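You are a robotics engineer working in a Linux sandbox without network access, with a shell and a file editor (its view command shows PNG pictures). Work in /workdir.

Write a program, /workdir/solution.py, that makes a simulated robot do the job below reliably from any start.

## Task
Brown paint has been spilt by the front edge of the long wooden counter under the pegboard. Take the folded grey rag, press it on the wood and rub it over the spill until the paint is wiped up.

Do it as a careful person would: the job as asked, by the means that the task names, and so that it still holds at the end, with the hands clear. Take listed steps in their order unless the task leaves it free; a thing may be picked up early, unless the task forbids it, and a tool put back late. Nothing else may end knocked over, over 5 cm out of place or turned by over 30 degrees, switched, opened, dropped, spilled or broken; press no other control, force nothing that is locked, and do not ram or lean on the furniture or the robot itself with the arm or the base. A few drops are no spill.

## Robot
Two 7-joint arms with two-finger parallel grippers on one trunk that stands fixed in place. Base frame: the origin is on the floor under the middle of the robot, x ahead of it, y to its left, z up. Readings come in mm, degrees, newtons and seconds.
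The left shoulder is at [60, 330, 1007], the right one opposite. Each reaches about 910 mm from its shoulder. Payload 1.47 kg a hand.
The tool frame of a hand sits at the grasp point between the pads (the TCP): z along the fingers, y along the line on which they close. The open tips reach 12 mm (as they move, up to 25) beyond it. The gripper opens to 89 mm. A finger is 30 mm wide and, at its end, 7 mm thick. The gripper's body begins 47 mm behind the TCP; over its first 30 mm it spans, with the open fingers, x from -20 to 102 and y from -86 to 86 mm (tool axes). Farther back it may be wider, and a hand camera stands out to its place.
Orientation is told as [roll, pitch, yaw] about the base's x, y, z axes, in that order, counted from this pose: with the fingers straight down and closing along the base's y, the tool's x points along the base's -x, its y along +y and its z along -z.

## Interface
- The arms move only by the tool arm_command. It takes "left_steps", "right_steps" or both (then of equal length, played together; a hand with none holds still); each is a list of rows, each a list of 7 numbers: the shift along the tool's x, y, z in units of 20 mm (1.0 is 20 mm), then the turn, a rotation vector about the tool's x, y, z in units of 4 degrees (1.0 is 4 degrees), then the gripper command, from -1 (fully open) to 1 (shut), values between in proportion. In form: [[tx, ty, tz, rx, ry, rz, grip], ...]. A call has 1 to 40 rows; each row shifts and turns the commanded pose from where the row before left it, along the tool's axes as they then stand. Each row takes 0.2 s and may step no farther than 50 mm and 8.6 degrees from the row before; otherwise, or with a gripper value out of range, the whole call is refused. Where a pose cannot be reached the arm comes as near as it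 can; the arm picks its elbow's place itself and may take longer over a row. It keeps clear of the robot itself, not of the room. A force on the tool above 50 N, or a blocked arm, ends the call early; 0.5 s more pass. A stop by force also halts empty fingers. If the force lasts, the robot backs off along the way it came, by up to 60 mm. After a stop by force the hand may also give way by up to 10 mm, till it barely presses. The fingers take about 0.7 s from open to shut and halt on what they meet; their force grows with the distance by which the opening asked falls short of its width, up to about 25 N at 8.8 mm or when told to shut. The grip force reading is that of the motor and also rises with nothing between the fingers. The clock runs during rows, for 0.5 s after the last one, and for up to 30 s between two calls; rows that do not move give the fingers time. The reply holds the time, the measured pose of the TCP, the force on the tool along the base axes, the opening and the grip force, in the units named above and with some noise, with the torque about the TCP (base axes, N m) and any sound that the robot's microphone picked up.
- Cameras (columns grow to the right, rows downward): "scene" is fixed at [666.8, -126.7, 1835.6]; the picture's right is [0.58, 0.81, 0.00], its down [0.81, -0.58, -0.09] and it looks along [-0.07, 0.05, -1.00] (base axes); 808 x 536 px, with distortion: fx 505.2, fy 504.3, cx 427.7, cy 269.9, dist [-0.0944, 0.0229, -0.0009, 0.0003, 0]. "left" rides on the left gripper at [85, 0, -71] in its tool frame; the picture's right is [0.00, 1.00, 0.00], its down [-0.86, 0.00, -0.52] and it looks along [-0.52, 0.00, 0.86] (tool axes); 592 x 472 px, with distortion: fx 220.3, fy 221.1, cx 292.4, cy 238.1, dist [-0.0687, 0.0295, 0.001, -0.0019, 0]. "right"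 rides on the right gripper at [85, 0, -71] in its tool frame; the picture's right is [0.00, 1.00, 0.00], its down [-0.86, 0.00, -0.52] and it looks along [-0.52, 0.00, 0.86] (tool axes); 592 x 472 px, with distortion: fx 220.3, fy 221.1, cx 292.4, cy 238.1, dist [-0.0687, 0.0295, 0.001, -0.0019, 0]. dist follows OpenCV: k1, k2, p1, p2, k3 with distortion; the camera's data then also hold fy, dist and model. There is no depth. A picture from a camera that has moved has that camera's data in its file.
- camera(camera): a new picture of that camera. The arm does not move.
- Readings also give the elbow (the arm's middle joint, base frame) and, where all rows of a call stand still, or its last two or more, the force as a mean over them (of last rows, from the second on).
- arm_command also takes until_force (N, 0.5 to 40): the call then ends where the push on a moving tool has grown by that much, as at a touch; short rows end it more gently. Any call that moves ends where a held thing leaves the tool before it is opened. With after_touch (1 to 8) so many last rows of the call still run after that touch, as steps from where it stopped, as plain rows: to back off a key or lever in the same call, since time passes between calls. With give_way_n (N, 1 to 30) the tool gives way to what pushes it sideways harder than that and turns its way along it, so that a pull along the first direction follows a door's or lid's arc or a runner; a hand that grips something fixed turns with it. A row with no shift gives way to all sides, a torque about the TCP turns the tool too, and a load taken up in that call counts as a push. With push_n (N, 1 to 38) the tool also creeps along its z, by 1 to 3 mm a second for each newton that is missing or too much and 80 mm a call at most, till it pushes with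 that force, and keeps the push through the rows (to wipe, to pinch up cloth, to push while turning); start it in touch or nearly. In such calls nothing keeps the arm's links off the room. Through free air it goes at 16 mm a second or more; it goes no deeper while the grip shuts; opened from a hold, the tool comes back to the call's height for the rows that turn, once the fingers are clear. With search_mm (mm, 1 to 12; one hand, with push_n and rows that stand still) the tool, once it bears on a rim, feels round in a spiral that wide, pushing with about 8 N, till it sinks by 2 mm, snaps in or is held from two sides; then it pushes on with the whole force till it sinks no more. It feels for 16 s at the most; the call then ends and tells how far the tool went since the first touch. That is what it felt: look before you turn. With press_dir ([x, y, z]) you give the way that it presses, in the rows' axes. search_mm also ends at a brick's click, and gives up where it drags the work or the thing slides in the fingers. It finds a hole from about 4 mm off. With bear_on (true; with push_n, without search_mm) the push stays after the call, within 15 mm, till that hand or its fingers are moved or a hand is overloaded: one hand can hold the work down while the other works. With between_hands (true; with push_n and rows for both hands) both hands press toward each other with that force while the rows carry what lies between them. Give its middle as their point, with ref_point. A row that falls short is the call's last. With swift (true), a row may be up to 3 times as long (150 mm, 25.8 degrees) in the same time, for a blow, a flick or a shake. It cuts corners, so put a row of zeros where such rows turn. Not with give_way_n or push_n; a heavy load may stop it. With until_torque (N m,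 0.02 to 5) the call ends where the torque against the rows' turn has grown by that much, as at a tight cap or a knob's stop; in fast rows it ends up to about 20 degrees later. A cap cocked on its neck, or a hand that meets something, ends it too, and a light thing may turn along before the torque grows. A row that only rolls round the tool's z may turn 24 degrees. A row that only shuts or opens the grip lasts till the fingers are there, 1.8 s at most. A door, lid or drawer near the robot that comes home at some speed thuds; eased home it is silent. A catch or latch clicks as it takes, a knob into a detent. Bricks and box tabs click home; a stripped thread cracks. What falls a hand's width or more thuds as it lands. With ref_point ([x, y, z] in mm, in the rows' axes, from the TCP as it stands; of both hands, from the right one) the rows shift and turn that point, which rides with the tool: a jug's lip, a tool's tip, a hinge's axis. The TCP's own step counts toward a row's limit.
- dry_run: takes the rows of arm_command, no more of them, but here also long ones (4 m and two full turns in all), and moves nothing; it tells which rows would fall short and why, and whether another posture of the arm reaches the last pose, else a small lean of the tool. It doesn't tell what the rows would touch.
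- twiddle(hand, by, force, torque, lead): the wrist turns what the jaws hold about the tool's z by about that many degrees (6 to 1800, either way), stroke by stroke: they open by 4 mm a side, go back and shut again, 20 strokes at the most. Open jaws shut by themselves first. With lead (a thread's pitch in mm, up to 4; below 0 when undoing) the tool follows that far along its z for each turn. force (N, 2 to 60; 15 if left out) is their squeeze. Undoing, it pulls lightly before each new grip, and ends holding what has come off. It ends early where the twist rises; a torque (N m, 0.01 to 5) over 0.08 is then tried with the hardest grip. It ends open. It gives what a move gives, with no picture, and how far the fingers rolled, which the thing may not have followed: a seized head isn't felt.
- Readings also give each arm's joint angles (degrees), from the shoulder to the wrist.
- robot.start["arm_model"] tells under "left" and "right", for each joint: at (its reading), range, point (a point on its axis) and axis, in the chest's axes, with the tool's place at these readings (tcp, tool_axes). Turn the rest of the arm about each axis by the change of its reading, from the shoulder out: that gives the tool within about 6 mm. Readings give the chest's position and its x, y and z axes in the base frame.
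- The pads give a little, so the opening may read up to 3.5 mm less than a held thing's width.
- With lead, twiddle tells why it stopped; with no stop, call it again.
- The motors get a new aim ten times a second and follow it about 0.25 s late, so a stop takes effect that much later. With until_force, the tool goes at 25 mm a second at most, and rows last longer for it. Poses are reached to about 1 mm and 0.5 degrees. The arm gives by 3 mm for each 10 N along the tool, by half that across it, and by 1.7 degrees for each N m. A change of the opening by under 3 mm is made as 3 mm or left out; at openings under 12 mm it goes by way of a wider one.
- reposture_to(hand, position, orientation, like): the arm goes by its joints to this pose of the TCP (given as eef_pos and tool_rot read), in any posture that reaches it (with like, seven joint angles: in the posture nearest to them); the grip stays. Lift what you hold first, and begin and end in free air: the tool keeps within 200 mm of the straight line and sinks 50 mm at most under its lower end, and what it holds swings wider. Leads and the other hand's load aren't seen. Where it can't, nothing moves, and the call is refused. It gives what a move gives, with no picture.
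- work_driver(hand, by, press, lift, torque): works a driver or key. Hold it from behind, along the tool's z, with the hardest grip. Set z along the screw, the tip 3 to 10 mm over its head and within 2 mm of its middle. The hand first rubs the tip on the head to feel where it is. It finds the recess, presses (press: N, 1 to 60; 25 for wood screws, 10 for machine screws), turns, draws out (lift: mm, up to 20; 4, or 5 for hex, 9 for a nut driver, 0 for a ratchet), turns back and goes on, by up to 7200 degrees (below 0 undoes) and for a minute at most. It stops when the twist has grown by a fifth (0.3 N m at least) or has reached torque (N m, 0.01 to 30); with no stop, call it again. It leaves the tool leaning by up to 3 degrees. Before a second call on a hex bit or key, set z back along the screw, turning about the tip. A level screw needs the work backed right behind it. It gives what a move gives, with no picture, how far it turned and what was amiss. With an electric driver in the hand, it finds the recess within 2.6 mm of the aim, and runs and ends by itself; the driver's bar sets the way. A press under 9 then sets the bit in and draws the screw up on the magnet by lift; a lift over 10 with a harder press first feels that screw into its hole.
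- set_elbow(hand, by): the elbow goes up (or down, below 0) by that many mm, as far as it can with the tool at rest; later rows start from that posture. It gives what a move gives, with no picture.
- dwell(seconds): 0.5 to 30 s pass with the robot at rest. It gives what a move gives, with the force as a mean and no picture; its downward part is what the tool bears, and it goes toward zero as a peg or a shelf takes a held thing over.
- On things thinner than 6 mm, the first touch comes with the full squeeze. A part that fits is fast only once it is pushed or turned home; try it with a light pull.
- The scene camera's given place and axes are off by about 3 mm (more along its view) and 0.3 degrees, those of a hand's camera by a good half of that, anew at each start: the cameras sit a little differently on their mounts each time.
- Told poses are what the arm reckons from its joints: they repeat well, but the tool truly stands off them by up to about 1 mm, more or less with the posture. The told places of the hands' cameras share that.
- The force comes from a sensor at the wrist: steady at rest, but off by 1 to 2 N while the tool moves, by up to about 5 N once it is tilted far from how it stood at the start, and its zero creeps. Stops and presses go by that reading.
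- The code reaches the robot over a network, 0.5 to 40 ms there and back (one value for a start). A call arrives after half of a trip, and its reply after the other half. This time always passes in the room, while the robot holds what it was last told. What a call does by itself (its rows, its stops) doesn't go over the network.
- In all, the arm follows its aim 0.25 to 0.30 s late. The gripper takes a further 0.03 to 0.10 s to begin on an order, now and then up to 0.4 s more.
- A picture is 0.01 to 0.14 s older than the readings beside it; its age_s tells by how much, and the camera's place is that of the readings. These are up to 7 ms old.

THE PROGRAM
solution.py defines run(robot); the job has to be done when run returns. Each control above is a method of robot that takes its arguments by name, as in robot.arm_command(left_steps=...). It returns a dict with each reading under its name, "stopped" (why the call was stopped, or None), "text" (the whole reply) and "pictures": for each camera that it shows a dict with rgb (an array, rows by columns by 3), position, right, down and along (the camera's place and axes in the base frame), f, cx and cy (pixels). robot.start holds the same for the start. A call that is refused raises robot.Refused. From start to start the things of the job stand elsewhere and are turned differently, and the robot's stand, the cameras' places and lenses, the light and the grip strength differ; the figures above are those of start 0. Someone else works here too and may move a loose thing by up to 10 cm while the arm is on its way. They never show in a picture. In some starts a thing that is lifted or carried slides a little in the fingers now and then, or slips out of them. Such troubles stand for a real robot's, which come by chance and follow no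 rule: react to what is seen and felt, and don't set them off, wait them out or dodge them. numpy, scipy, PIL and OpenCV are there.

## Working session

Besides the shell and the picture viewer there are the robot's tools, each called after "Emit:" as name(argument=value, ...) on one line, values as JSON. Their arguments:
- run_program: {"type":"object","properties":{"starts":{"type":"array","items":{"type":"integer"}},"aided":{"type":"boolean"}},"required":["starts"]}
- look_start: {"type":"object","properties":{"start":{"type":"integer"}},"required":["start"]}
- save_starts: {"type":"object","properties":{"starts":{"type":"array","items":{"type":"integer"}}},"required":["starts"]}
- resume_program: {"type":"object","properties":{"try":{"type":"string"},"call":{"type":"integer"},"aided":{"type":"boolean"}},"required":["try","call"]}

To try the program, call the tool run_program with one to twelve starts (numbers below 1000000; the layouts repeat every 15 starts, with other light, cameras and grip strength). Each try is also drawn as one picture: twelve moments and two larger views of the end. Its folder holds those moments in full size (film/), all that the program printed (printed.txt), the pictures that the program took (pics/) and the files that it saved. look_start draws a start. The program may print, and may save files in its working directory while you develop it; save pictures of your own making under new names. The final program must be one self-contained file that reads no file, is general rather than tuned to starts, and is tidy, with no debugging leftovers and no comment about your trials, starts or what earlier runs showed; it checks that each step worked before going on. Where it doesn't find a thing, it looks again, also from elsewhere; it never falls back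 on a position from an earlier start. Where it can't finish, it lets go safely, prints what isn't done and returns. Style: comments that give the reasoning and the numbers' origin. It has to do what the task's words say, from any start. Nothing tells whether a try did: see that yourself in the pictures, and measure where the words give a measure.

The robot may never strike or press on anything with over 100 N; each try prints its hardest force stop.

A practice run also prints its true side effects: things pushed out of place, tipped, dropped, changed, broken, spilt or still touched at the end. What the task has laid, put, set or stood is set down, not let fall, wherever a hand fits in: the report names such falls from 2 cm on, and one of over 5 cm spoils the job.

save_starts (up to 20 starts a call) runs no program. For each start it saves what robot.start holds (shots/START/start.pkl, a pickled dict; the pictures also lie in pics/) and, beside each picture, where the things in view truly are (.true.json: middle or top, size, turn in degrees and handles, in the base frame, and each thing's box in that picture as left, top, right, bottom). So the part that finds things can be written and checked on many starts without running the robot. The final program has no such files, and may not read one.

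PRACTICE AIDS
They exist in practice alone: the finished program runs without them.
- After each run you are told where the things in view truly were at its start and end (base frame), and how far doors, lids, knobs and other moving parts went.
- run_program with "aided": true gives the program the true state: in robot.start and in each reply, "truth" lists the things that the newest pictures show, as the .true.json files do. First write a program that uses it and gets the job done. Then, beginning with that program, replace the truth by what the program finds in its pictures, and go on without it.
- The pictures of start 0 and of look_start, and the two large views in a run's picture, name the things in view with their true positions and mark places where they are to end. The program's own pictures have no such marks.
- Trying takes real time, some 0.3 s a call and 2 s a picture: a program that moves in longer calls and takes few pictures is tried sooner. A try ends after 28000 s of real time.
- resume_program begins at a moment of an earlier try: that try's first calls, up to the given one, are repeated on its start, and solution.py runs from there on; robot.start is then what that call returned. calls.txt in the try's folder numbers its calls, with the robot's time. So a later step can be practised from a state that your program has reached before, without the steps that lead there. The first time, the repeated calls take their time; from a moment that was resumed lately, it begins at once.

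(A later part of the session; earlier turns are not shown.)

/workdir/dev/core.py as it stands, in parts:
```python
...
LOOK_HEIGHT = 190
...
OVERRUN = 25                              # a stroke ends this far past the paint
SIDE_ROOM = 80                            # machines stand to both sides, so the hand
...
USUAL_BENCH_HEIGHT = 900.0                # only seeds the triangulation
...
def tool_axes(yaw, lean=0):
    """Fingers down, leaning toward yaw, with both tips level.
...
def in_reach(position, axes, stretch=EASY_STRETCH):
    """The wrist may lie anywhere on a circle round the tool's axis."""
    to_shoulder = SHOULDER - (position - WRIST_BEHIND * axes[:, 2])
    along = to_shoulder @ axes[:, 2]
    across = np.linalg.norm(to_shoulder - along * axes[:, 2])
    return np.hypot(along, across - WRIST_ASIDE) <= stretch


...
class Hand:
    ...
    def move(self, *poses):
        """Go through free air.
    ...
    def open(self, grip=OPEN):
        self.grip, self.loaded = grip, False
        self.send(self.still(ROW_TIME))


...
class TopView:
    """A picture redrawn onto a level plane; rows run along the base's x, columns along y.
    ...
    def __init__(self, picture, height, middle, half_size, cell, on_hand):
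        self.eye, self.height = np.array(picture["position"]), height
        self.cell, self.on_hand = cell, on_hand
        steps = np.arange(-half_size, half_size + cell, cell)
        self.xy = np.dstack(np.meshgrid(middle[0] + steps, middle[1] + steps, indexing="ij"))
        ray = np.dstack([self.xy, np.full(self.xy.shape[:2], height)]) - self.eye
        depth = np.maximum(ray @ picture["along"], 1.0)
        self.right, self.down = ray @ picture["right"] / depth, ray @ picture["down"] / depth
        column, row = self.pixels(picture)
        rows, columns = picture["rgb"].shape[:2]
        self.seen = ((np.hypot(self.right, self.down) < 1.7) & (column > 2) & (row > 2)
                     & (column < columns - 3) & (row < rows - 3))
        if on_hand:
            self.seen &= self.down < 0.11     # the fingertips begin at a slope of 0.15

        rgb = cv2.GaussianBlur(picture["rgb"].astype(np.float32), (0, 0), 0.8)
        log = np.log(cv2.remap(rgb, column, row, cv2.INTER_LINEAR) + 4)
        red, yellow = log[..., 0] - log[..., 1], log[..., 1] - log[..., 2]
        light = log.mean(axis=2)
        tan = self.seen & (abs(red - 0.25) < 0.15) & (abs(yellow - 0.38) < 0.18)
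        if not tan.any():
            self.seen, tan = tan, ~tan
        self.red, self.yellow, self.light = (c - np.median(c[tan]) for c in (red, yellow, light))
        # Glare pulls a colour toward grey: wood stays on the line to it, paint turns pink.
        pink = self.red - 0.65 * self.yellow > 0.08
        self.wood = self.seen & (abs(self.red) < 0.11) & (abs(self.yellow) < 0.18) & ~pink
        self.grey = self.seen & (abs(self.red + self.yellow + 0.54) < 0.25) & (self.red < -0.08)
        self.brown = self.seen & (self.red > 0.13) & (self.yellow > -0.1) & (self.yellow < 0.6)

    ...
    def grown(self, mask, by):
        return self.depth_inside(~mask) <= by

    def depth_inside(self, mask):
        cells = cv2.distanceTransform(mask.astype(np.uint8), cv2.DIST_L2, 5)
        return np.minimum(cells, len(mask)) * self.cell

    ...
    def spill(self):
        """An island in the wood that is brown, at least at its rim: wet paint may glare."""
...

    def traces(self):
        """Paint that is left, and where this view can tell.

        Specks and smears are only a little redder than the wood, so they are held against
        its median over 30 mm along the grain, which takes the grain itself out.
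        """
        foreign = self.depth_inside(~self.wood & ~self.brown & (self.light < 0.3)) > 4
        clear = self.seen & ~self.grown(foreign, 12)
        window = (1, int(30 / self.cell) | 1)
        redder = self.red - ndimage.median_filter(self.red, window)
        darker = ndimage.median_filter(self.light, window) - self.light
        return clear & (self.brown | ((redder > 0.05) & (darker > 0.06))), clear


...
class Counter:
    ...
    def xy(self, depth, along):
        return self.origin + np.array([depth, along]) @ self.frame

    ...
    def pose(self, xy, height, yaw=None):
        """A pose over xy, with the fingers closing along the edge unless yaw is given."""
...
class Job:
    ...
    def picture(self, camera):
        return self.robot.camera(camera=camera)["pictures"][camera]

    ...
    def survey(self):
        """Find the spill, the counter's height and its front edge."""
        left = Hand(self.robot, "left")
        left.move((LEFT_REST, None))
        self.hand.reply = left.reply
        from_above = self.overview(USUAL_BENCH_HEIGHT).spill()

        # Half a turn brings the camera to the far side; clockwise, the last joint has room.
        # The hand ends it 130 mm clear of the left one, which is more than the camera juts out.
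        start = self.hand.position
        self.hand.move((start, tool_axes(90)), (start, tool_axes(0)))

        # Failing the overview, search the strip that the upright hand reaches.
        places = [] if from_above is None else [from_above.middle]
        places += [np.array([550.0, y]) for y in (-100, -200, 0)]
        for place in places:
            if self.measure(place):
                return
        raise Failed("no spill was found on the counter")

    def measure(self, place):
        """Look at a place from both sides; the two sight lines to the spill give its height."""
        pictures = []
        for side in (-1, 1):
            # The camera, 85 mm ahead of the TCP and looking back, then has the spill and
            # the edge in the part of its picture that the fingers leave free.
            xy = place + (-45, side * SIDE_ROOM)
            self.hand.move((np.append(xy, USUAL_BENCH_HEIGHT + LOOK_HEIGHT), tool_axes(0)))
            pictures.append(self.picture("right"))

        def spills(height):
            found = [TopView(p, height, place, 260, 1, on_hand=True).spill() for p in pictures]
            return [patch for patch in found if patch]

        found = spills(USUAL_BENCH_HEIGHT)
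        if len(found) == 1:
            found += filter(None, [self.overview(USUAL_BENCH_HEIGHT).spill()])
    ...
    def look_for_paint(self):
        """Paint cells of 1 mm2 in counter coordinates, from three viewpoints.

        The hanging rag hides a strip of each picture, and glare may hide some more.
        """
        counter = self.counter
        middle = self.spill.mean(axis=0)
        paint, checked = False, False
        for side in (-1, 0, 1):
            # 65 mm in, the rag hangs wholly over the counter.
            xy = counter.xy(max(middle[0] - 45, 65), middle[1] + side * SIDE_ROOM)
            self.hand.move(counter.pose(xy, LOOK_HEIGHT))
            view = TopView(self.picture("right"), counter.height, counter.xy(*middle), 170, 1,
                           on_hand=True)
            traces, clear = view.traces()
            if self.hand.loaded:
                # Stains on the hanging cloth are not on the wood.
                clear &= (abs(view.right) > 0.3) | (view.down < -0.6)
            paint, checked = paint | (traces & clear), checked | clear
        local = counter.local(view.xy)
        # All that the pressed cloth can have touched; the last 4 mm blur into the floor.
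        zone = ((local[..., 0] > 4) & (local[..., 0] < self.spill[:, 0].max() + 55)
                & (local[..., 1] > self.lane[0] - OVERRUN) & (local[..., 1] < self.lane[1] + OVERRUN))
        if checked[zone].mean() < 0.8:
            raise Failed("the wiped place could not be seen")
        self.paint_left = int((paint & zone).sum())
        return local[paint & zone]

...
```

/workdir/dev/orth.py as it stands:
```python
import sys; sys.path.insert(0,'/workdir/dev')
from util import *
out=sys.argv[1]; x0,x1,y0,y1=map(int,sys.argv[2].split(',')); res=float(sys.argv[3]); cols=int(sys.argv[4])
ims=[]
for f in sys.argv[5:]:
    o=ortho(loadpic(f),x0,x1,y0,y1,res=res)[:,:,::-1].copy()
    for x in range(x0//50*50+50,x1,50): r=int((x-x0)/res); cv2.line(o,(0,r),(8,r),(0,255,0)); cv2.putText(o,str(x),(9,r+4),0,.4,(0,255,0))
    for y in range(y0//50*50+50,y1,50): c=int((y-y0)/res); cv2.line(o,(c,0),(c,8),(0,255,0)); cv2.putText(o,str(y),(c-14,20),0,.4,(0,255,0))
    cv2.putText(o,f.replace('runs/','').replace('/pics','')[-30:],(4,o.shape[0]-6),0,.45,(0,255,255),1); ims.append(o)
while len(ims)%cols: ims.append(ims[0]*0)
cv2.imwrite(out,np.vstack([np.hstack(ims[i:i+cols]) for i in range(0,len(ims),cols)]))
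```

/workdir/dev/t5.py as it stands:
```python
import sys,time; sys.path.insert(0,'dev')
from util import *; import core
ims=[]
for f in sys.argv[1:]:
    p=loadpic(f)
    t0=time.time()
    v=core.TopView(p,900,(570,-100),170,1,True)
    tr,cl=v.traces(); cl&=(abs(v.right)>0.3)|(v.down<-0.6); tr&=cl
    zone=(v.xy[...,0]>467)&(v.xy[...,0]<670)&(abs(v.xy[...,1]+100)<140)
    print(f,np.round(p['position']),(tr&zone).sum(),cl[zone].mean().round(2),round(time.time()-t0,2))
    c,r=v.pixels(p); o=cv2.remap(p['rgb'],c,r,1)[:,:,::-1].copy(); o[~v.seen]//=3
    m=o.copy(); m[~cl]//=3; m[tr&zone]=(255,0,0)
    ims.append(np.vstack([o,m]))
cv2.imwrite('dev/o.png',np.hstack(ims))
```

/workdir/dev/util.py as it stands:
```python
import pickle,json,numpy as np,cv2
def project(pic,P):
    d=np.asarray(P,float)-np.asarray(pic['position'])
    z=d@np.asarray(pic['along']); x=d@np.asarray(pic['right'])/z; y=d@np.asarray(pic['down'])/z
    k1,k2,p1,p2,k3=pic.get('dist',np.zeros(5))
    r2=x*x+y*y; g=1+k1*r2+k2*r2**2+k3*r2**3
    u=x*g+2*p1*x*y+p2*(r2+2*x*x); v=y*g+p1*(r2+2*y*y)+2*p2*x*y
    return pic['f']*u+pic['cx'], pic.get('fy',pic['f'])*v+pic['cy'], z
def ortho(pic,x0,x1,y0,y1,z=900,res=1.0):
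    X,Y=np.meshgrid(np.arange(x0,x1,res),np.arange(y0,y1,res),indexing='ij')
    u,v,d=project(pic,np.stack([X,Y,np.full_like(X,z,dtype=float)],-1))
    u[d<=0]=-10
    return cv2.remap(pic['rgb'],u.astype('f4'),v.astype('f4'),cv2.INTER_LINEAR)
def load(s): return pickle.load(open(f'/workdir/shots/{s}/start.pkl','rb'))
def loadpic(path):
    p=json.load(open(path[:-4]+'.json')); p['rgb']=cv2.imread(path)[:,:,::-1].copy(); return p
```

View /workdir/dev/o.png

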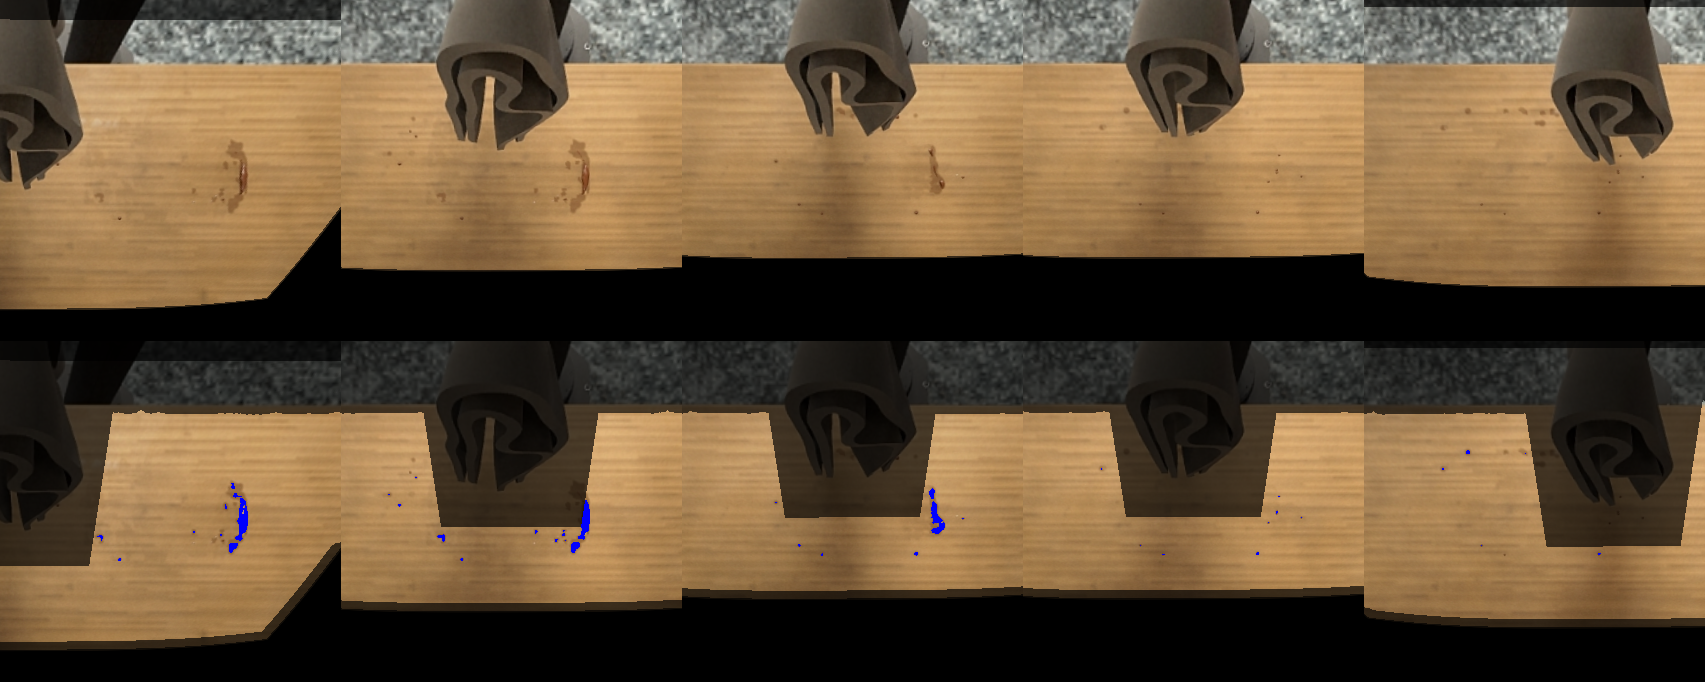

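```bash
cd /workdir; python3 - <<'E'
s=open('dev/core.py').read()
def rep(a,b):
    global s
    assert s.count(a)==1,(s.count(a),a)
    s=s.replace(a,b)
rep('''        pink = self.red - 0.65 * self.yellow > 0.08
        self.wood = self.seen & (abs(self.red) < 0.11) & (abs(self.yellow) < 0.18) & ~pink
''','''        self.pink = self.red - 0.65 * self.yellow > 0.08
        self.wood = self.seen & (abs(self.red) < 0.11) & (abs(self.yellow) < 0.18) & ~self.pink
''')
rep('''    def traces(self):''','''    def traces(self, on_counter):''')
rep('''        foreign = self.depth_inside(~self.wood & ~self.brown & (self.light < 0.3)) > 4
        clear = self.seen & ~self.grown(foreign, 12)
''','''        cloth = self.depth_inside(self.grey & on_counter & (self.light < 0.3)) > 4
        clear = self.seen & on_counter & ~self.grown(cloth, 16)
''')
rep('''        return clear & (self.brown | ((redder > 0.05) & (darker > 0.06))), clear
''','''        return clear & (self.brown | self.pink | ((redder > 0.05) & (darker > 0.06))), clear
''')
old=s[s.index("        for side in (-1, 0, 1):\n            # 65 mm in"):s.index("        if checked[zone].mean() < 0.8:")]
new='''        for along in (self.lane[0], middle[1], self.lane[1]):
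            # 65 mm in, the rag hangs wholly over the counter.
            self.hand.move(counter.pose(counter.xy(max(middle[0] - 45, 65), along), LOOK_HEIGHT))
            view = TopView(self.picture("right"), counter.height, counter.xy(*middle), 170, 1,
                           on_hand=True)
            local = counter.local(view.xy)
            traces, clear = view.traces(local[..., 0] > 4)    # the edge blurs into the floor
            if self.hand.loaded:
                # Stains on the hanging cloth are not on the wood.
                clear &= (abs(view.right) > 0.3) | (view.down < -0.6)
            paint, checked = paint | (traces & clear), checked | clear
        # All that the pressed cloth can have touched.
        zone = ((local[..., 0] > 4) & (local[..., 0] < self.spill[:, 0].max() + 55)
                & (local[..., 1] > self.lane[0] - OVERRUN) & (local[..., 1] < self.lane[1] + OVERRUN))
'''
rep(old,new)
rep('''        # The hand ends it 130 mm clear of the left one, which is more than the camera juts out.
''','')
rep('''            xy = place + (-45, side * SIDE_ROOM)
            self.hand.move((np.append(xy, USUAL_BENCH_HEIGHT + LOOK_HEIGHT), tool_axes(0)))
''','''            position = np.append(place + (-45, side * SIDE_ROOM), USUAL_BENCH_HEIGHT + LOOK_HEIGHT)
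            if not in_reach(position, tool_axes(0)):
                return False
            self.hand.move((position, tool_axes(0)))
''')
open('dev/core.py','w').write(s)
s=open('dev/t5.py').read()
s=s.replace("v.traces()","v.traces(v.xy[...,0]>467)")
open('dev/t5.py','w').write(s)
E
python3 dev/t5.py runs/003_start0/pics/004_right.png runs/007_start0/pics/040_right.png runs/008_start0/pics/060_right.png runs/010_start0/pics/07{5,7}_right.png
cat > dev/wrap.py <<'E'


_plain_run = run


class _Spy:
    def __init__(self, robot):
        self._r, self.start, self.Refused, self.n = robot, robot.start, robot.Refused, 0

    def __getattr__(self, name):
        import sys
        def call(**k):
            f = sys._getframe(1); names = []
            while f and f.f_code.co_name not in ("run", "do"):
                if f.f_code.co_name not in ("send", "<listcomp>"): names.append(f.f_code.co_name)
                f = f.f_back
            r = getattr(self._r, name)(**k); self.n += 1
            if name == "camera":
                print(f"#{self.n} camera {k['camera']} {'<'.join(names[:3])}")
            else:
                s = "left" if "left_steps" in k else "right"
                g = lambda n, d=0: np.round(r[f"{s}_{n}"], d).tolist()
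                print(f"#{self.n} t={r['t']:.1f} {'<'.join(names[:2])} n={len(k.get(s + '_steps', []))} p={g('eef_pos')} r={g('tool_rot')} F={g('force', 1)} w={g('grip_width', 1)} el={g('elbow')}", r["stopped"] or "")
            return r
        return call


def run(robot):
    _plain_run(_Spy(robot))
E
cat dev/core.py dev/wrap.py > solution.py; python3 -c "import solution"
```

```text
runs/003_start0/pics/004_right.png [ 563. -148. 1200.] 3303 0.6 0.07
runs/007_start0/pics/040_right.png [ 655. -101. 1112.] 0 0.48 0.08
runs/008_start0/pics/060_right.png [ 625. -250. 1170.] 458 0.8 0.07
runs/010_start0/pics/075_right.png [ 576.  -99. 1162.] 23 0.64 0.07
runs/010_start0/pics/077_right.png [ 605.  -20. 1160.] 25 0.66 0.07
```

View /workdir/dev/o.png

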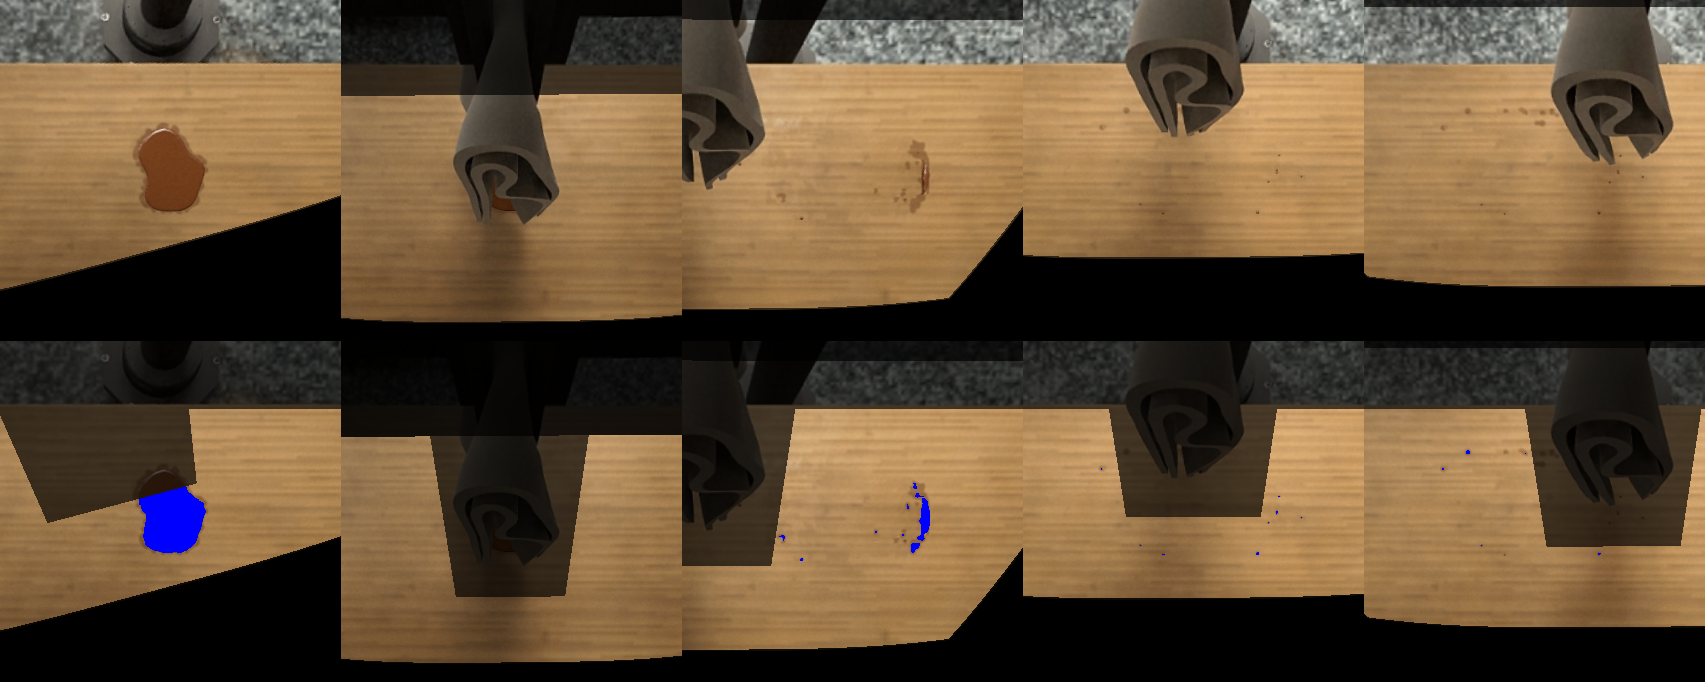

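Emit:
run_program(starts=[0,1,2])

```text
start 0: the program ran to its end; ended at 123 s after 54 calls; force stops 0; side effects: none; picture: runs/012_start0/film.png
truly, at the start (base frame, mm): grey rag middle [901.0, -141.0, 906.0], its own corners [[962.0, -19.0, 903.0], [958.0, -20.0, 909.0], [955.0, -260.0, 909.0], [959.0, -260.0, 903.0]], 53% lying open; wire wheel middle [680.0, -370.0, 1050.0], turned to 0.0 degrees (shut 0.0, open 360.0); buffer switch middle [597.0, -520.0, 939.0], turned to -0.0 degrees (shut 0.0, open 50.0); drill press switch middle [667.0, 250.0, 1384.0], turned to -0.0 degrees (shut 0.0, open 50.0); drill chuck middle [735.0, 250.0, 1224.0], turned to 0.0 degrees (shut 0.0, open 360.0); drill quill middle [735.0, 250.0, 1303.0], slid to -0.0 (shut 0.0, open 66.0)
truly, at the end (base frame, mm): grey rag middle [701.0, -127.0, 913.0], its own corners [[767.0, -68.0, 908.0], [762.0, -76.0, 923.0], [766.0, -114.0, 903.0], [764.0, -76.0, 903.0]], 28% lying open; wire wheel middle [680.0, -370.0, 1050.0], turned to 0.0 degrees (shut 0.0, open 360.0); drill press switch middle [667.0, 250.0, 1384.0], turned to -0.0 degrees (shut 0.0, open 50.0); drill chuck middle [735.0, 250.0, 1224.0], turned to 0.0 degrees (shut 0.0, open 360.0); buffer switch middle [597.0, -520.0, 939.0], turned to -0.0 degrees (shut 0.0, open 50.0); drill quill middle [735.0, 250.0, 1303.0], slid to -0.0 (shut 0.0, open 66.0)
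truly, parts that move: wire wheel turns from 0 (shut) to 360 (open) degrees: 0 at the start, 0 to 0 on the way, 0 at the end; buffer switch turns from 0 (shut) to 50 (open) degrees: -0 at the start, -0 to -0 on the way, -0 at the end; drill press switch turns from 0 (shut) to 50 (open) degrees: -0 at the start, -0 to -0 on the way, -0 at the end; drill chuck turns from 0 (shut) to 360 (open) degrees: 0 at the start, 0 to 0 on the way, 0 at the end; drill quill slides from 0 (shut) to 66 (open) mm: -0 at the start, -0 to -0 on the way, -0 at the end; buffing drawer slides from 0 (shut) to 340 (open) mm: 0 at the start, 0 to 0 on the way, 0 at the end; sandpaper drawer slides from 0 (shut) to 340 (open) mm: -0 at the start, -0 to -0 on the way, -0 at the end; drill feed lever turns from 0 (shut) to 120 (open) degrees: -0 at the start, -0 to -0 on the way, -0 at the end
uch<lay_down n=40 p=[524.0, -204.0, 939.0] r=[0.0, -0.0, -180.0] F=[-0.3, 0.2, 2.6] w=14.4 el=[128.0, -306.0, 1296.0] stopped in row 37 (right hand): the force on the tool changed by as much as was asked; the commanded pose now lies on the row's line, as far along as the tool got
#38 t=78.5 touch<lay_down n=0 p=[524.0, -204.0, 939.0] r=[-0.0, 0.0, -180.0] F=[0.3, 1.1, 2.2] w=14.4 el=[127.0, -306.0, 1296.0] 
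#39 t=87.0 press<rub n=40 p=[561.0, -97.0, 936.0] r=[-1.0, 0.0, 180.0] F=[0.5, 3.9, 11.6] w=14.4 el=[177.0, -262.0, 1272.0] 
#40 t=95.6 press<rub n=40 p=[630.0, 9.0, 935.0] r=[-0.0, 0.0, -180.0] F=[-4.4, -0.2, 12.1] w=14.4 el=[258.0, -201.0, 1189.0] 
#41 t=100.3 press<rub n=21 p=[632.0, -194.0, 936.0] r=[-1.0, 0.0, -180.0] F=[0.3, 4.1, 11.1] w=14.4 el=[219.0, -277.0, 1253.0] 
#42 t=102.0 move<lift n=5 p=[632.0, -197.0, 1050.0] r=[0.0, -0.0, -180.0] F=[-0.2, 0.0, -0.1] w=14.4 el=[218.0, -280.0, 1255.0] 
#43 t=103.6 move<look_for_paint n=4 p=[529.0, -213.0, 1090.0] r=[0.0, 0.0, -180.0] F=[0.1, -0.1, -0.4] w=14.4 el=[117.0, -315.0, 1299.0] 
#44 camera right picture<look_for_paint<wipe
#45 t=105.0 move<look_for_paint n=4 p=[529.0, -101.0, 1090.0] r=[0.0, 0.0, 180.0] F=[0.2, -0.6, -0.2] w=14.4 el=[147.0, -285.0, 1288.0] 
#46 camera right picture<look_for_paint<wipe
#47 t=106.5 move<look_for_paint n=4 p=[529.0, 15.0, 1089.0] r=[0.0, 0.0, -180.0] F=[0.2, -0.2, -0.3] w=14.4 el=[192.0, -233.0, 1255.0] 
#48 camera right picture<look_for_paint<wipe
After pass 2, 1 mm2 of paint show.
#49 t=108.5 move<lay_down n=6 p=[696.0, -34.0, 1049.0] r=[0.0, 14.0, 180.0] F=[-0.4, -0.3, -0.1] w=14.4 el=[265.0, -222.0, 1194.0] 
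#50 t=116.5 touch<lay_down n=40 p=[696.0, -163.0, 939.0] r=[-0.0, -0.0, 180.0] F=[-0.3, 0.1, 2.4] w=14.4 el=[283.0, -269.0, 1194.0] stopped in row 37 (right hand): the force on the tool changed by as much as was asked; the commanded pose now lies on the row's line, as far along as the tool got
#51 t=117.5 touch<lay_down n=0 p=[696.0, -163.0, 938.0] r=[-0.0, -0.0, 180.0] F=[0.0, -0.4, 2.6] w=14.4 el=[283.0, -269.0, 1195.0] 
#52 t=118.6 open<let_go n=1 p=[696.0, -163.0, 937.0] r=[-0.0, 0.0, 180.0] F=[0.2, -0.6, 0.3] w=57.8 el=[282.0, -270.0, 1196.0] 
#53 t=120.3 move<lift n=5 p=[696.0, -163.0, 1059.0] r=[0.0, 6.0, 180.0] F=[0.2, -0.1, -0.4] w=57.8 el=[269.0, -270.0, 1210.0] 
#54 t=122.8 move<stand_back n=9 p=[463.0, -182.0, 1139.0] r=[0.0, 0.0, 180.0] F=[0.1, -0.2, 0.3] w=57.8 el=[71.0, -326.0, 1304.0] 
The paint is wiped up and the rag lies on the counter.

start 1: the program ran to its end; ended at 123 s after 54 calls; force stops 0; side effects: none; picture: runs/012_start1/film.png
truly, at the start (base frame, mm): grey rag middle [901.0, -91.0, 906.0], its own corners [[962.0, 31.0, 903.0], [958.0, 30.0, 909.0], [955.0, -210.0, 909.0], [959.0, -210.0, 903.0]], 53% lying open; wire wheel middle [680.0, -320.0, 1050.0], turned to 0.0 degrees (shut 0.0, open 360.0); drill chuck middle [735.0, 300.0, 1224.0], turned to 0.0 degrees (shut 0.0, open 360.0); buffer switch middle [597.0, -470.0, 939.0], turned to -0.0 degrees (shut 0.0, open 50.0)
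truly, at the end (base frame, mm): grey rag middle [701.0, -73.0, 912.0], its own corners [[763.0, -15.0, 905.0], [760.0, -16.0, 911.0], [767.0, -48.0, 903.0], [767.0, -28.0, 903.0]], 28% lying open; wire wheel middle [680.0, -320.0, 1050.0], turned to 0.0 degrees (shut 0.0, open 360.0); drill chuck middle [735.0, 300.0, 1224.0], turned to 0.0 degrees (shut 0.0, open 360.0)
truly, parts that move: wire wheel turns from 0 (shut) to 360 (open) degrees: 0 at the start, 0 to 0 on the way, 0 at the end; drill chuck turns from 0 (shut) to 360 (open) degrees: 0 at the start, 0 to 0 on the way, 0 at the end; buffer switch turns from 0 (shut) to 50 (open) degrees: -0 at the start, -0 to -0 on the way, -0 at the end; buffing drawer slides from 0 (shut) to 340 (open) mm: 0 at the start, 0 to 0 on the way, 0 at the end; sandpaper drawer slides from 0 (shut) to 340 (open) mm: -0 at the start, -0 to -0 on the way, -0 at the end; drill feed lever turns from 0 (shut) to 120 (open) degrees: -0 at the start, -0 to -0 on the way, -0 at the end
ouch<lay_down n=40 p=[524.0, -141.0, 940.0] r=[-0.0, 0.0, 180.0] F=[-0.6, 0.6, 3.0] w=13.6 el=[142.0, -299.0, 1291.0] stopped in row 37 (right hand): the force on the tool changed by as much as was asked; the commanded pose now lies on the row's line, as far along as the tool got
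#38 t=79.2 touch<lay_down n=0 p=[523.0, -142.0, 941.0] r=[-0.0, 0.0, 180.0] F=[0.1, 0.9, 2.3] w=13.6 el=[142.0, -299.0, 1292.0] 
#39 t=87.7 press<rub n=40 p=[560.0, -49.0, 936.0] r=[-1.0, 1.0, -180.0] F=[0.8, 3.7, 11.8] w=13.6 el=[197.0, -266.0, 1263.0] 
#40 t=96.3 press<rub n=40 p=[630.0, 45.0, 936.0] r=[-1.0, 1.0, -180.0] F=[0.8, 3.7, 11.1] w=13.6 el=[274.0, -201.0, 1169.0] 
#41 t=100.7 press<rub n=19 p=[631.0, -136.0, 936.0] r=[-1.0, 1.0, -180.0] F=[0.1, 4.0, 12.0] w=13.6 el=[230.0, -282.0, 1246.0] 
#42 t=102.4 move<lift n=5 p=[631.0, -139.0, 1049.0] r=[1.0, -1.0, -180.0] F=[0.6, -0.5, -0.4] w=13.6 el=[236.0, -277.0, 1241.0] 
#43 t=104.0 move<look_for_paint n=4 p=[527.0, -159.0, 1088.0] r=[0.0, 0.0, -180.0] F=[-0.2, 0.0, -0.6] w=13.6 el=[128.0, -307.0, 1296.0] 
#44 camera right picture<look_for_paint<wipe
#45 t=105.4 move<look_for_paint n=4 p=[527.0, -48.0, 1088.0] r=[-0.0, -0.0, 180.0] F=[0.1, -0.2, -0.4] w=13.6 el=[171.0, -274.0, 1278.0] 
#46 camera right picture<look_for_paint<wipe
#47 t=106.9 move<look_for_paint n=4 p=[526.0, 67.0, 1088.0] r=[0.0, 0.0, 180.0] F=[-0.2, -0.3, -0.7] w=13.6 el=[223.0, -209.0, 1225.0] 
#48 camera right picture<look_for_paint<wipe
After pass 2, 2 mm2 of paint show.
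#49 t=108.8 move<lay_down n=6 p=[693.0, 21.0, 1049.0] r=[-0.0, 20.0, -180.0] F=[-0.7, -0.6, -0.5] w=13.6 el=[262.0, -212.0, 1191.0] 
#50 t=116.8 touch<lay_down n=40 p=[694.0, -108.0, 940.0] r=[0.0, 0.0, 180.0] F=[-0.5, -0.1, 2.6] w=13.6 el=[294.0, -261.0, 1177.0] stopped in row 38 (right hand): the force on the tool changed by as much as was asked; the commanded pose now lies on the row's line, as far along as the tool got
#51 t=117.8 touch<lay_down n=0 p=[693.0, -108.0, 940.0] r=[0.0, 0.0, 180.0] F=[0.7, 0.8, 2.0] w=13.6 el=[293.0, -261.0, 1178.0] 
#52 t=119.0 open<let_go n=1 p=[693.0, -109.0, 939.0] r=[0.0, -0.0, 180.0] F=[-0.7, -0.5, 0.3] w=57.6 el=[295.0, -261.0, 1176.0] 
#53 t=120.4 move<lift n=4 p=[693.0, -110.0, 1057.0] r=[-0.0, 8.0, 180.0] F=[0.2, -0.1, -0.5] w=57.6 el=[272.0, -262.0, 1205.0] 
#54 t=122.9 move<stand_back n=9 p=[461.0, -130.0, 1139.0] r=[0.0, 0.0, -180.0] F=[-0.4, 0.0, 0.1] w=57.6 el=[85.0, -313.0, 1303.0] 
The paint is wiped up and the rag lies on the counter.

start 2: the program ran to its end; ended at 123 s after 54 calls; force stops 0; side effects: none; picture: runs/012_start2/film.png
truly, at the start (base frame, mm): grey rag middle [901.0, -141.0, 906.0], its own corners [[962.0, -19.0, 903.0], [958.0, -20.0, 909.0], [955.0, -260.0, 909.0], [959.0, -260.0, 903.0]], 53% lying open; wire wheel middle [680.0, -370.0, 1050.0], turned to 0.0 degrees (shut 0.0, open 360.0)
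truly, at the end (base frame, mm): grey rag middle [701.0, -124.0, 913.0], its own corners [[763.0, -71.0, 909.0], [759.0, -78.0, 927.0], [767.0, -97.0, 903.0], [766.0, -73.0, 903.0]], 26% lying open; wire wheel middle [680.0, -370.0, 1050.0], turned to 0.0 degrees (shut 0.0, open 360.0)
truly, parts that move: wire wheel turns from 0 (shut) to 360 (open) degrees: 0 at the start, 0 to 0 on the way, 0 at the end; buffer switch turns from 0 (shut) to 50 (open) degrees: -0 at the start, -0 to -0 on the way, -0 at the end; buffing drawer slides from 0 (shut) to 340 (open) mm: 0 at the start, 0 to 0 on the way, 0 at the end; sandpaper drawer slides from 0 (shut) to 340 (open) mm: -0 at the start, -0 to -0 on the way, -0 at the end; drill feed lever turns from 0 (shut) to 120 (open) degrees: -0 at the start, -0 to -0 on the way, -0 at the end
ay_down n=40 p=[526.0, -204.0, 941.0] r=[-0.0, 0.0, 180.0] F=[0.1, 0.4, 2.6] w=13.7 el=[130.0, -313.0, 1296.0] stopped in row 37 (right hand): the force on the tool changed by as much as was asked; the commanded pose now lies on the row's line, as far along as the tool got
#38 t=78.3 touch<lay_down n=0 p=[526.0, -204.0, 941.0] r=[0.0, 0.0, 180.0] F=[0.1, 0.5, 2.6] w=13.7 el=[130.0, -313.0, 1296.0] 
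#39 t=86.9 press<rub n=40 p=[559.0, -93.0, 936.0] r=[-1.0, 1.0, -180.0] F=[-0.4, 3.9, 11.6] w=13.7 el=[186.0, -284.0, 1273.0] 
#40 t=95.4 press<rub n=40 p=[629.0, 13.0, 935.0] r=[-0.0, 1.0, -180.0] F=[-4.3, 0.1, 11.9] w=13.7 el=[268.0, -221.0, 1190.0] 
#41 t=100.1 press<rub n=21 p=[631.0, -189.0, 935.0] r=[-1.0, 1.0, -180.0] F=[0.2, 4.0, 12.6] w=13.7 el=[222.0, -300.0, 1255.0] 
#42 t=102.4 move<lift n=5 p=[632.0, -191.0, 1050.0] r=[1.0, -1.0, 180.0] F=[-0.1, -0.3, -0.6] w=13.7 el=[226.0, -297.0, 1252.0] 
#43 t=103.8 move<look_for_paint n=4 p=[529.0, -211.0, 1088.0] r=[0.0, -0.0, -180.0] F=[-0.5, 0.2, -0.3] w=13.7 el=[118.0, -316.0, 1299.0] 
#44 camera right picture<look_for_paint<wipe
#45 t=105.4 move<look_for_paint n=4 p=[530.0, -100.0, 1089.0] r=[-0.0, 0.0, 180.0] F=[-0.3, -0.2, -0.5] w=13.7 el=[152.0, -294.0, 1288.0] 
#46 camera right picture<look_for_paint<wipe
#47 t=107.0 move<look_for_paint n=4 p=[529.0, 16.0, 1087.0] r=[0.0, 0.0, -180.0] F=[-0.1, -0.1, -0.5] w=13.7 el=[203.0, -246.0, 1254.0] 
#48 camera right picture<look_for_paint<wipe
After pass 2, 5 mm2 of paint show.
#49 t=108.9 move<lay_down n=6 p=[695.0, -32.0, 1049.0] r=[0.0, 14.0, 180.0] F=[-0.1, -0.3, -0.3] w=13.7 el=[272.0, -233.0, 1192.0] 
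#50 t=116.9 touch<lay_down n=40 p=[698.0, -162.0, 939.0] r=[0.0, 1.0, -180.0] F=[-0.4, -0.2, 2.7] w=13.7 el=[287.0, -286.0, 1194.0] stopped in row 37 (right hand): the force on the tool changed by as much as was asked; the commanded pose now lies on the row's line, as far along as the tool got
#51 t=117.9 touch<lay_down n=0 p=[697.0, -162.0, 939.0] r=[0.0, 1.0, -180.0] F=[0.8, -0.1, 2.6] w=13.7 el=[287.0, -286.0, 1195.0] 
#52 t=119.0 open<let_go n=1 p=[697.0, -161.0, 937.0] r=[0.0, -0.0, -180.0] F=[-0.4, -0.6, 1.1] w=57.7 el=[289.0, -286.0, 1192.0] 
#53 t=120.5 move<lift n=5 p=[696.0, -162.0, 1059.0] r=[0.0, 6.0, -180.0] F=[-0.4, -0.2, -0.3] w=57.7 el=[272.0, -283.0, 1211.0] 
#54 t=122.8 move<stand_back n=9 p=[464.0, -181.0, 1138.0] r=[0.0, 0.0, 180.0] F=[0.3, 0.0, -0.3] w=57.7 el=[68.0, -318.0, 1304.0] 
The paint is wiped up and the rag lies on the counter.
```

```bash
cd /workdir; cut -c1-230 runs/012_start0/printed.txt; ls runs/012_start0 runs/012_start0/pics runs/012_start0/film | tr '\n' ' '; ls runs
```

```text
#1 t=2.2 move<survey n=8 p=[331.0, 290.0, 1180.0] r=[-0.0, 0.0, -0.0] F=[-0.2, -0.1, -0.2] w=88.9 el=[-49.0, 393.0, 1277.0] 
#2 camera scene picture<overview<survey
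#3 t=8.0 move<survey n=26 p=[397.0, -238.0, 1091.0] r=[0.0, -0.0, 180.0] F=[-0.1, -0.1, 0.0] w=88.9 el=[9.0, -408.0, 1290.0] 
#4 t=9.6 move<measure n=5 p=[529.0, -182.0, 1090.0] r=[0.0, -0.0, 180.0] F=[0.3, -0.4, 0.0] w=88.9 el=[123.0, -303.0, 1297.0] 
#5 camera right picture<measure<survey
#6 t=11.5 move<measure n=6 p=[529.0, -24.0, 1090.0] r=[0.0, 0.0, -180.0] F=[-0.1, 0.1, 0.0] w=88.9 el=[165.0, -238.0, 1270.0] 
#7 camera right picture<measure<survey
Spill of 4229 mm2 at [ 571. -101.  899.], 62 mm from the edge.
#8 camera scene picture<overview
#9 t=14.5 move<look_for_rag n=10 p=[783.0, -142.0, 1053.0] r=[0.0, 30.0, -180.0] F=[0.0, -0.4, 0.2] w=88.9 el=[253.0, -234.0, 1212.0] 
#10 camera right picture<rag_view<look_for_rag
#11 t=16.9 move<draw_near n=5 p=[873.0, -144.0, 970.0] r=[0.0, 38.0, -168.0] F=[0.0, -0.2, 0.0] w=58.1 el=[321.0, -251.0, 1127.0] 
#12 camera right picture<rag_view<rag_has_stayed
#13 t=19.8 touch<draw_near n=14 p=[873.0, -143.0, 931.0] r=[-0.0, 38.0, -168.0] F=[-0.1, -0.2, 1.9] w=58.1 el=[322.0, -248.0, 1122.0] stopped in row 12 (right hand): the force on the tool changed by as much as was asked; the comma
#14 t=23.8 press<draw_near n=17 p=[671.0, -166.0, 930.0] r=[-0.0, 39.0, -167.0] F=[2.3, -0.5, 6.9] w=58.1 el=[180.0, -274.0, 1274.0] 
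#15 t=24.7 move<draw_near n=2 p=[668.0, -165.0, 963.0] r=[0.0, 38.0, -166.0] F=[-0.1, -0.1, -0.1] w=58.1 el=[162.0, -279.0, 1282.0] 
#16 t=27.3 move<look_for_rag n=6 p=[656.0, -164.0, 1088.0] r=[-0.0, 5.0, -180.0] F=[0.0, 0.0, -0.2] w=58.1 el=[228.0, -255.0, 1241.0] 
#17 camera right picture<rag_view<look_for_rag
#18 t=28.9 move<pinch n=5 p=[697.0, -164.0, 970.0] r=[-0.0, 0.0, -180.0] F=[-0.4, -0.3, 0.3] w=88.9 el=[278.0, -246.0, 1191.0] 
#19 camera right picture<rag_view<rag_has_stayed
#20 t=32.1 touch<pinch n=16 p=[698.0, -164.0, 919.0] r=[-0.0, 0.0, -180.0] F=[0.0, -0.3, 2.0] w=88.9 el=[277.0, -238.0, 1188.0] stopped in row 13 (right hand): the force on the tool changed by as much as was asked; the commanded p
#21 t=33.2 press<pinch n=3 p=[698.0, -164.0, 917.0] r=[-0.0, 0.0, -180.0] F=[-2.5, -0.5, 8.2] w=89.3 el=[277.0, -238.0, 1188.0] 
#22 t=37.0 press<pinch n=6 p=[699.0, -164.0, 930.0] r=[-0.0, 1.0, 180.0] F=[-0.4, -0.4, 10.4] w=14.8 el=[276.0, -239.0, 1190.0] 
#23 t=38.8 move<pinch n=5 p=[697.0, -164.0, 1051.0] r=[0.0, 5.0, 180.0] F=[0.1, -0.3, -0.6] w=14.4 el=[267.0, -249.0, 1205.0] 
#24 t=40.5 move<lay_down n=5 p=[569.0, -190.0, 1049.0] r=[0.0, 0.0, 180.0] F=[0.1, 0.3, -0.2] w=14.4 el=[153.0, -288.0, 1286.0] 
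#25 t=48.5 touch<lay_down n=40 p=[570.0, -60.0, 938.0] r=[0.0, 0.0, 180.0] F=[0.0, -0.8, 2.7] w=14.4 el=[188.0, -231.0, 1257.0] stopped in row 37 (right hand): the force on the tool changed by as much as was asked; the commanded p
#26 t=49.5 touch<lay_down n=0 p=[570.0, -61.0, 938.0] r=[0.0, 0.0, 180.0] F=[0.8, 0.0, 2.4] w=14.4 el=[187.0, -232.0, 1258.0] 
#27 t=58.0 press<rub n=40 p=[569.0, -82.0, 935.0] r=[-0.0, 1.0, -180.0] F=[-0.2, 4.8, 12.5] w=14.4 el=[181.0, -244.0, 1265.0] 
#28 t=62.2 press<rub n=18 p=[569.0, -153.0, 935.0] r=[-0.0, 1.0, -180.0] F=[0.5, 4.8, 12.0] w=14.4 el=[168.0, -269.0, 1277.0] 
#29 t=63.8 move<lift n=5 p=[568.0, -158.0, 1050.0] r=[0.0, -1.0, 180.0] F=[0.2, -0.6, -0.5] w=14.4 el=[163.0, -277.0, 1281.0] 
#30 t=65.2 move<look_for_paint n=3 p=[530.0, -213.0, 1090.0] r=[0.0, 0.0, 180.0] F=[0.2, -0.2, -0.5] w=14.4 el=[116.0, -314.0, 1299.0] 
#31 camera right picture<look_for_paint<wipe
#32 t=66.6 move<look_for_paint n=4 p=[530.0, -102.0, 1089.0] r=[0.0, 0.0, 180.0] F=[0.4, 0.0, 0.0] w=14.4 el=[144.0, -278.0, 1288.0] 
#33 camera right picture<look_for_paint<wipe
#34 t=68.1 move<look_for_paint n=4 p=[529.0, 16.0, 1089.0] r=[0.0, -0.0, -180.0] F=[-0.1, -0.6, -0.1] w=14.4 el=[186.0, -222.0, 1254.0] 
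#35 camera right picture<look_for_paint<wipe
After pass 1, 210 mm2 of paint show.
#36 t=69.6 move<lay_down n=4 p=[524.0, -76.0, 1049.0] r=[0.0, -0.0, -180.0] F=[-0.1, -0.4, -0.3] w=14.4 el=[145.0, -273.0, 1287.0] 
#37 t=77.5 touch<lay_down n=40 p=[524.0, -204.0, 939.0] r=[0.0, -0.0, -180.0] F=[-0.3, 0.2, 2.6] w=14.4 el=[128.0, -306.0, 1296.0] stopped in row 37 (right hand): the force on the tool changed by as much as was asked; the commande
#38 t=78.5 touch<lay_down n=0 p=[524.0, -204.0, 939.0] r=[-0.0, 0.0, -180.0] F=[0.3, 1.1, 2.2] w=14.4 el=[127.0, -306.0, 1296.0] 
#39 t=87.0 press<rub n=40 p=[561.0, -97.0, 936.0] r=[-1.0, 0.0, 180.0] F=[0.5, 3.9, 11.6] w=14.4 el=[177.0, -262.0, 1272.0] 
#40 t=95.6 press<rub n=40 p=[630.0, 9.0, 935.0] r=[-0.0, 0.0, -180.0] F=[-4.4, -0.2, 12.1] w=14.4 el=[258.0, -201.0, 1189.0] 
#41 t=100.3 press<rub n=21 p=[632.0, -194.0, 936.0] r=[-1.0, 0.0, -180.0] F=[0.3, 4.1, 11.1] w=14.4 el=[219.0, -277.0, 1253.0] 
#42 t=102.0 move<lift n=5 p=[632.0, -197.0, 1050.0] r=[0.0, -0.0, -180.0] F=[-0.2, 0.0, -0.1] w=14.4 el=[218.0, -280.0, 1255.0] 
#43 t=103.6 move<look_for_paint n=4 p=[529.0, -213.0, 1090.0] r=[0.0, 0.0, -180.0] F=[0.1, -0.1, -0.4] w=14.4 el=[117.0, -315.0, 1299.0] 
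#44 camera right picture<look_for_paint<wipe
#45 t=105.0 move<look_for_paint n=4 p=[529.0, -101.0, 1090.0] r=[0.0, 0.0, 180.0] F=[0.2, -0.6, -0.2] w=14.4 el=[147.0, -285.0, 1288.0] 
#46 camera right picture<look_for_paint<wipe
#47 t=106.5 move<look_for_paint n=4 p=[529.0, 15.0, 1089.0] r=[0.0, 0.0, -180.0] F=[0.2, -0.2, -0.3] w=14.4 el=[192.0, -233.0, 1255.0] 
#48 camera right picture<look_for_paint<wipe
After pass 2, 1 mm2 of paint show.
#49 t=108.5 move<lay_down n=6 p=[696.0, -34.0, 1049.0] r=[0.0, 14.0, 180.0] F=[-0.4, -0.3, -0.1] w=14.4 el=[265.0, -222.0, 1194.0] 
#50 t=116.5 touch<lay_down n=40 p=[696.0, -163.0, 939.0] r=[-0.0, -0.0, 180.0] F=[-0.3, 0.1, 2.4] w=14.4 el=[283.0, -269.0, 1194.0] stopped in row 37 (right hand): the force on the tool changed by as much as was asked; the command
#51 t=117.5 touch<lay_down n=0 p=[696.0, -163.0, 938.0] r=[-0.0, -0.0, 180.0] F=[0.0, -0.4, 2.6] w=14.4 el=[283.0, -269.0, 1195.0] 
#52 t=118.6 open<let_go n=1 p=[696.0, -163.0, 937.0] r=[-0.0, 0.0, 180.0] F=[0.2, -0.6, 0.3] w=57.8 el=[282.0, -270.0, 1196.0] 
#53 t=120.3 move<lift n=5 p=[696.0, -163.0, 1059.0] r=[0.0, 6.0, 180.0] F=[0.2, -0.1, -0.4] w=57.8 el=[269.0, -270.0, 1210.0] 
#54 t=122.8 move<stand_back n=9 p=[463.0, -182.0, 1139.0] r=[0.0, 0.0, 180.0] F=[0.1, -0.2, 0.3] w=57.8 el=[71.0, -326.0, 1304.0] 
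The paint is wiped up and the rag lies on the counter.
runs/012_start0: calls.txt film film.png pics printed.txt solution.py  runs/012_start0/film: 00_0s.png 01_8s.png 02_12s.png 03_24s.png 04_37s.png 05_58s.png 06_64s.png 07_77s.png 08_96s.png 09_108s.png 10_116s.png 11_123s.png  runs/012_start0/pics: 000_left.json 000_left.png 000_right.json 000_right.png 000_scene.json 000_scene.png 002_scene.json 002_scene.png 006_right.json 006_right.png 008_right.json 008_right.png 009_scene.json 009_scene.png 011_right.json 011_right.png 014_right.json 014_right.png 020_right.json 020_right.png 023_right.json 023_right.png 039_right.json 039_right.png 041_right.json 041_right.png 043_right.json 043_right.png 057_right.json 057_right.png 059_right.json 059_right.png 061_right.json 061_right.png 002_start0
003_start0
004_start0
005_start0
006_start0
007_start0
008_start0
009_start0
010_start0
012_start0
012_start1
012_start2
```

View /workdir/runs/012_start0/film.png

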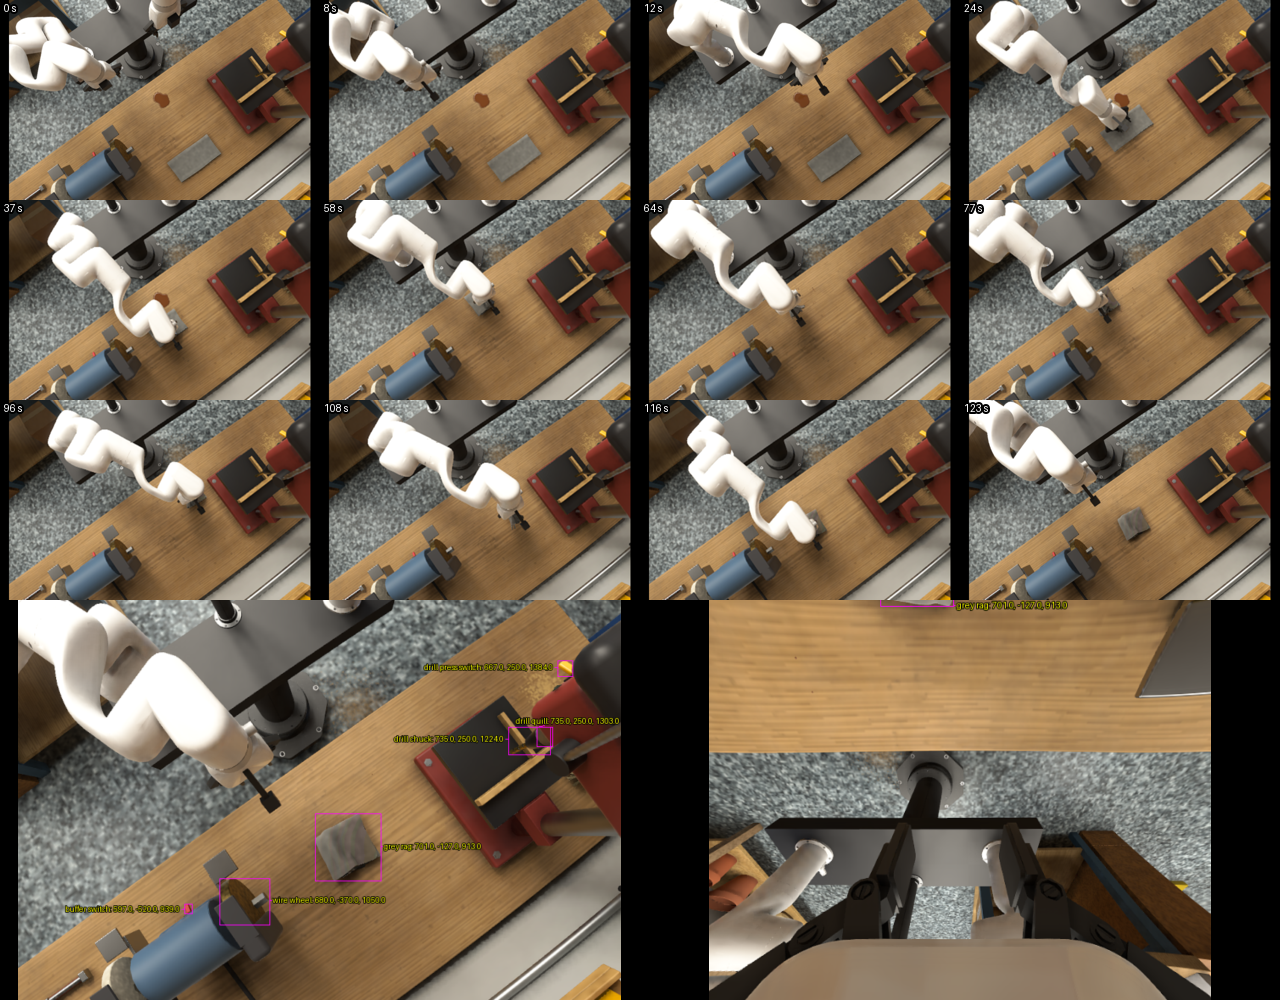

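```bash
cd /workdir; python3 dev/orth.py dev/o.png 440,700,-270,120 0.75 3 runs/012_start0/pics/0{39,43,57}_right.png runs/012_start0/pics/061_right.png runs/012_start1/pics/0{57,61}_right.png runs/012_start2/pics/0{57,59,61}_right.png; grep -h -E "After|Spill" runs/012_*/printed.txt
```

```text
Spill of 4229 mm2 at [ 571. -101.  899.], 62 mm from the edge.
After pass 1, 210 mm2 of paint show.
After pass 2, 1 mm2 of paint show.
Spill of 4220 mm2 at [569. -48. 898.], 64 mm from the edge.
After pass 1, 279 mm2 of paint show.
After pass 2, 2 mm2 of paint show.
Spill of 4282 mm2 at [571. -99. 898.], 62 mm from the edge.
After pass 1, 120 mm2 of paint show.
After pass 2, 5 mm2 of paint show.
```

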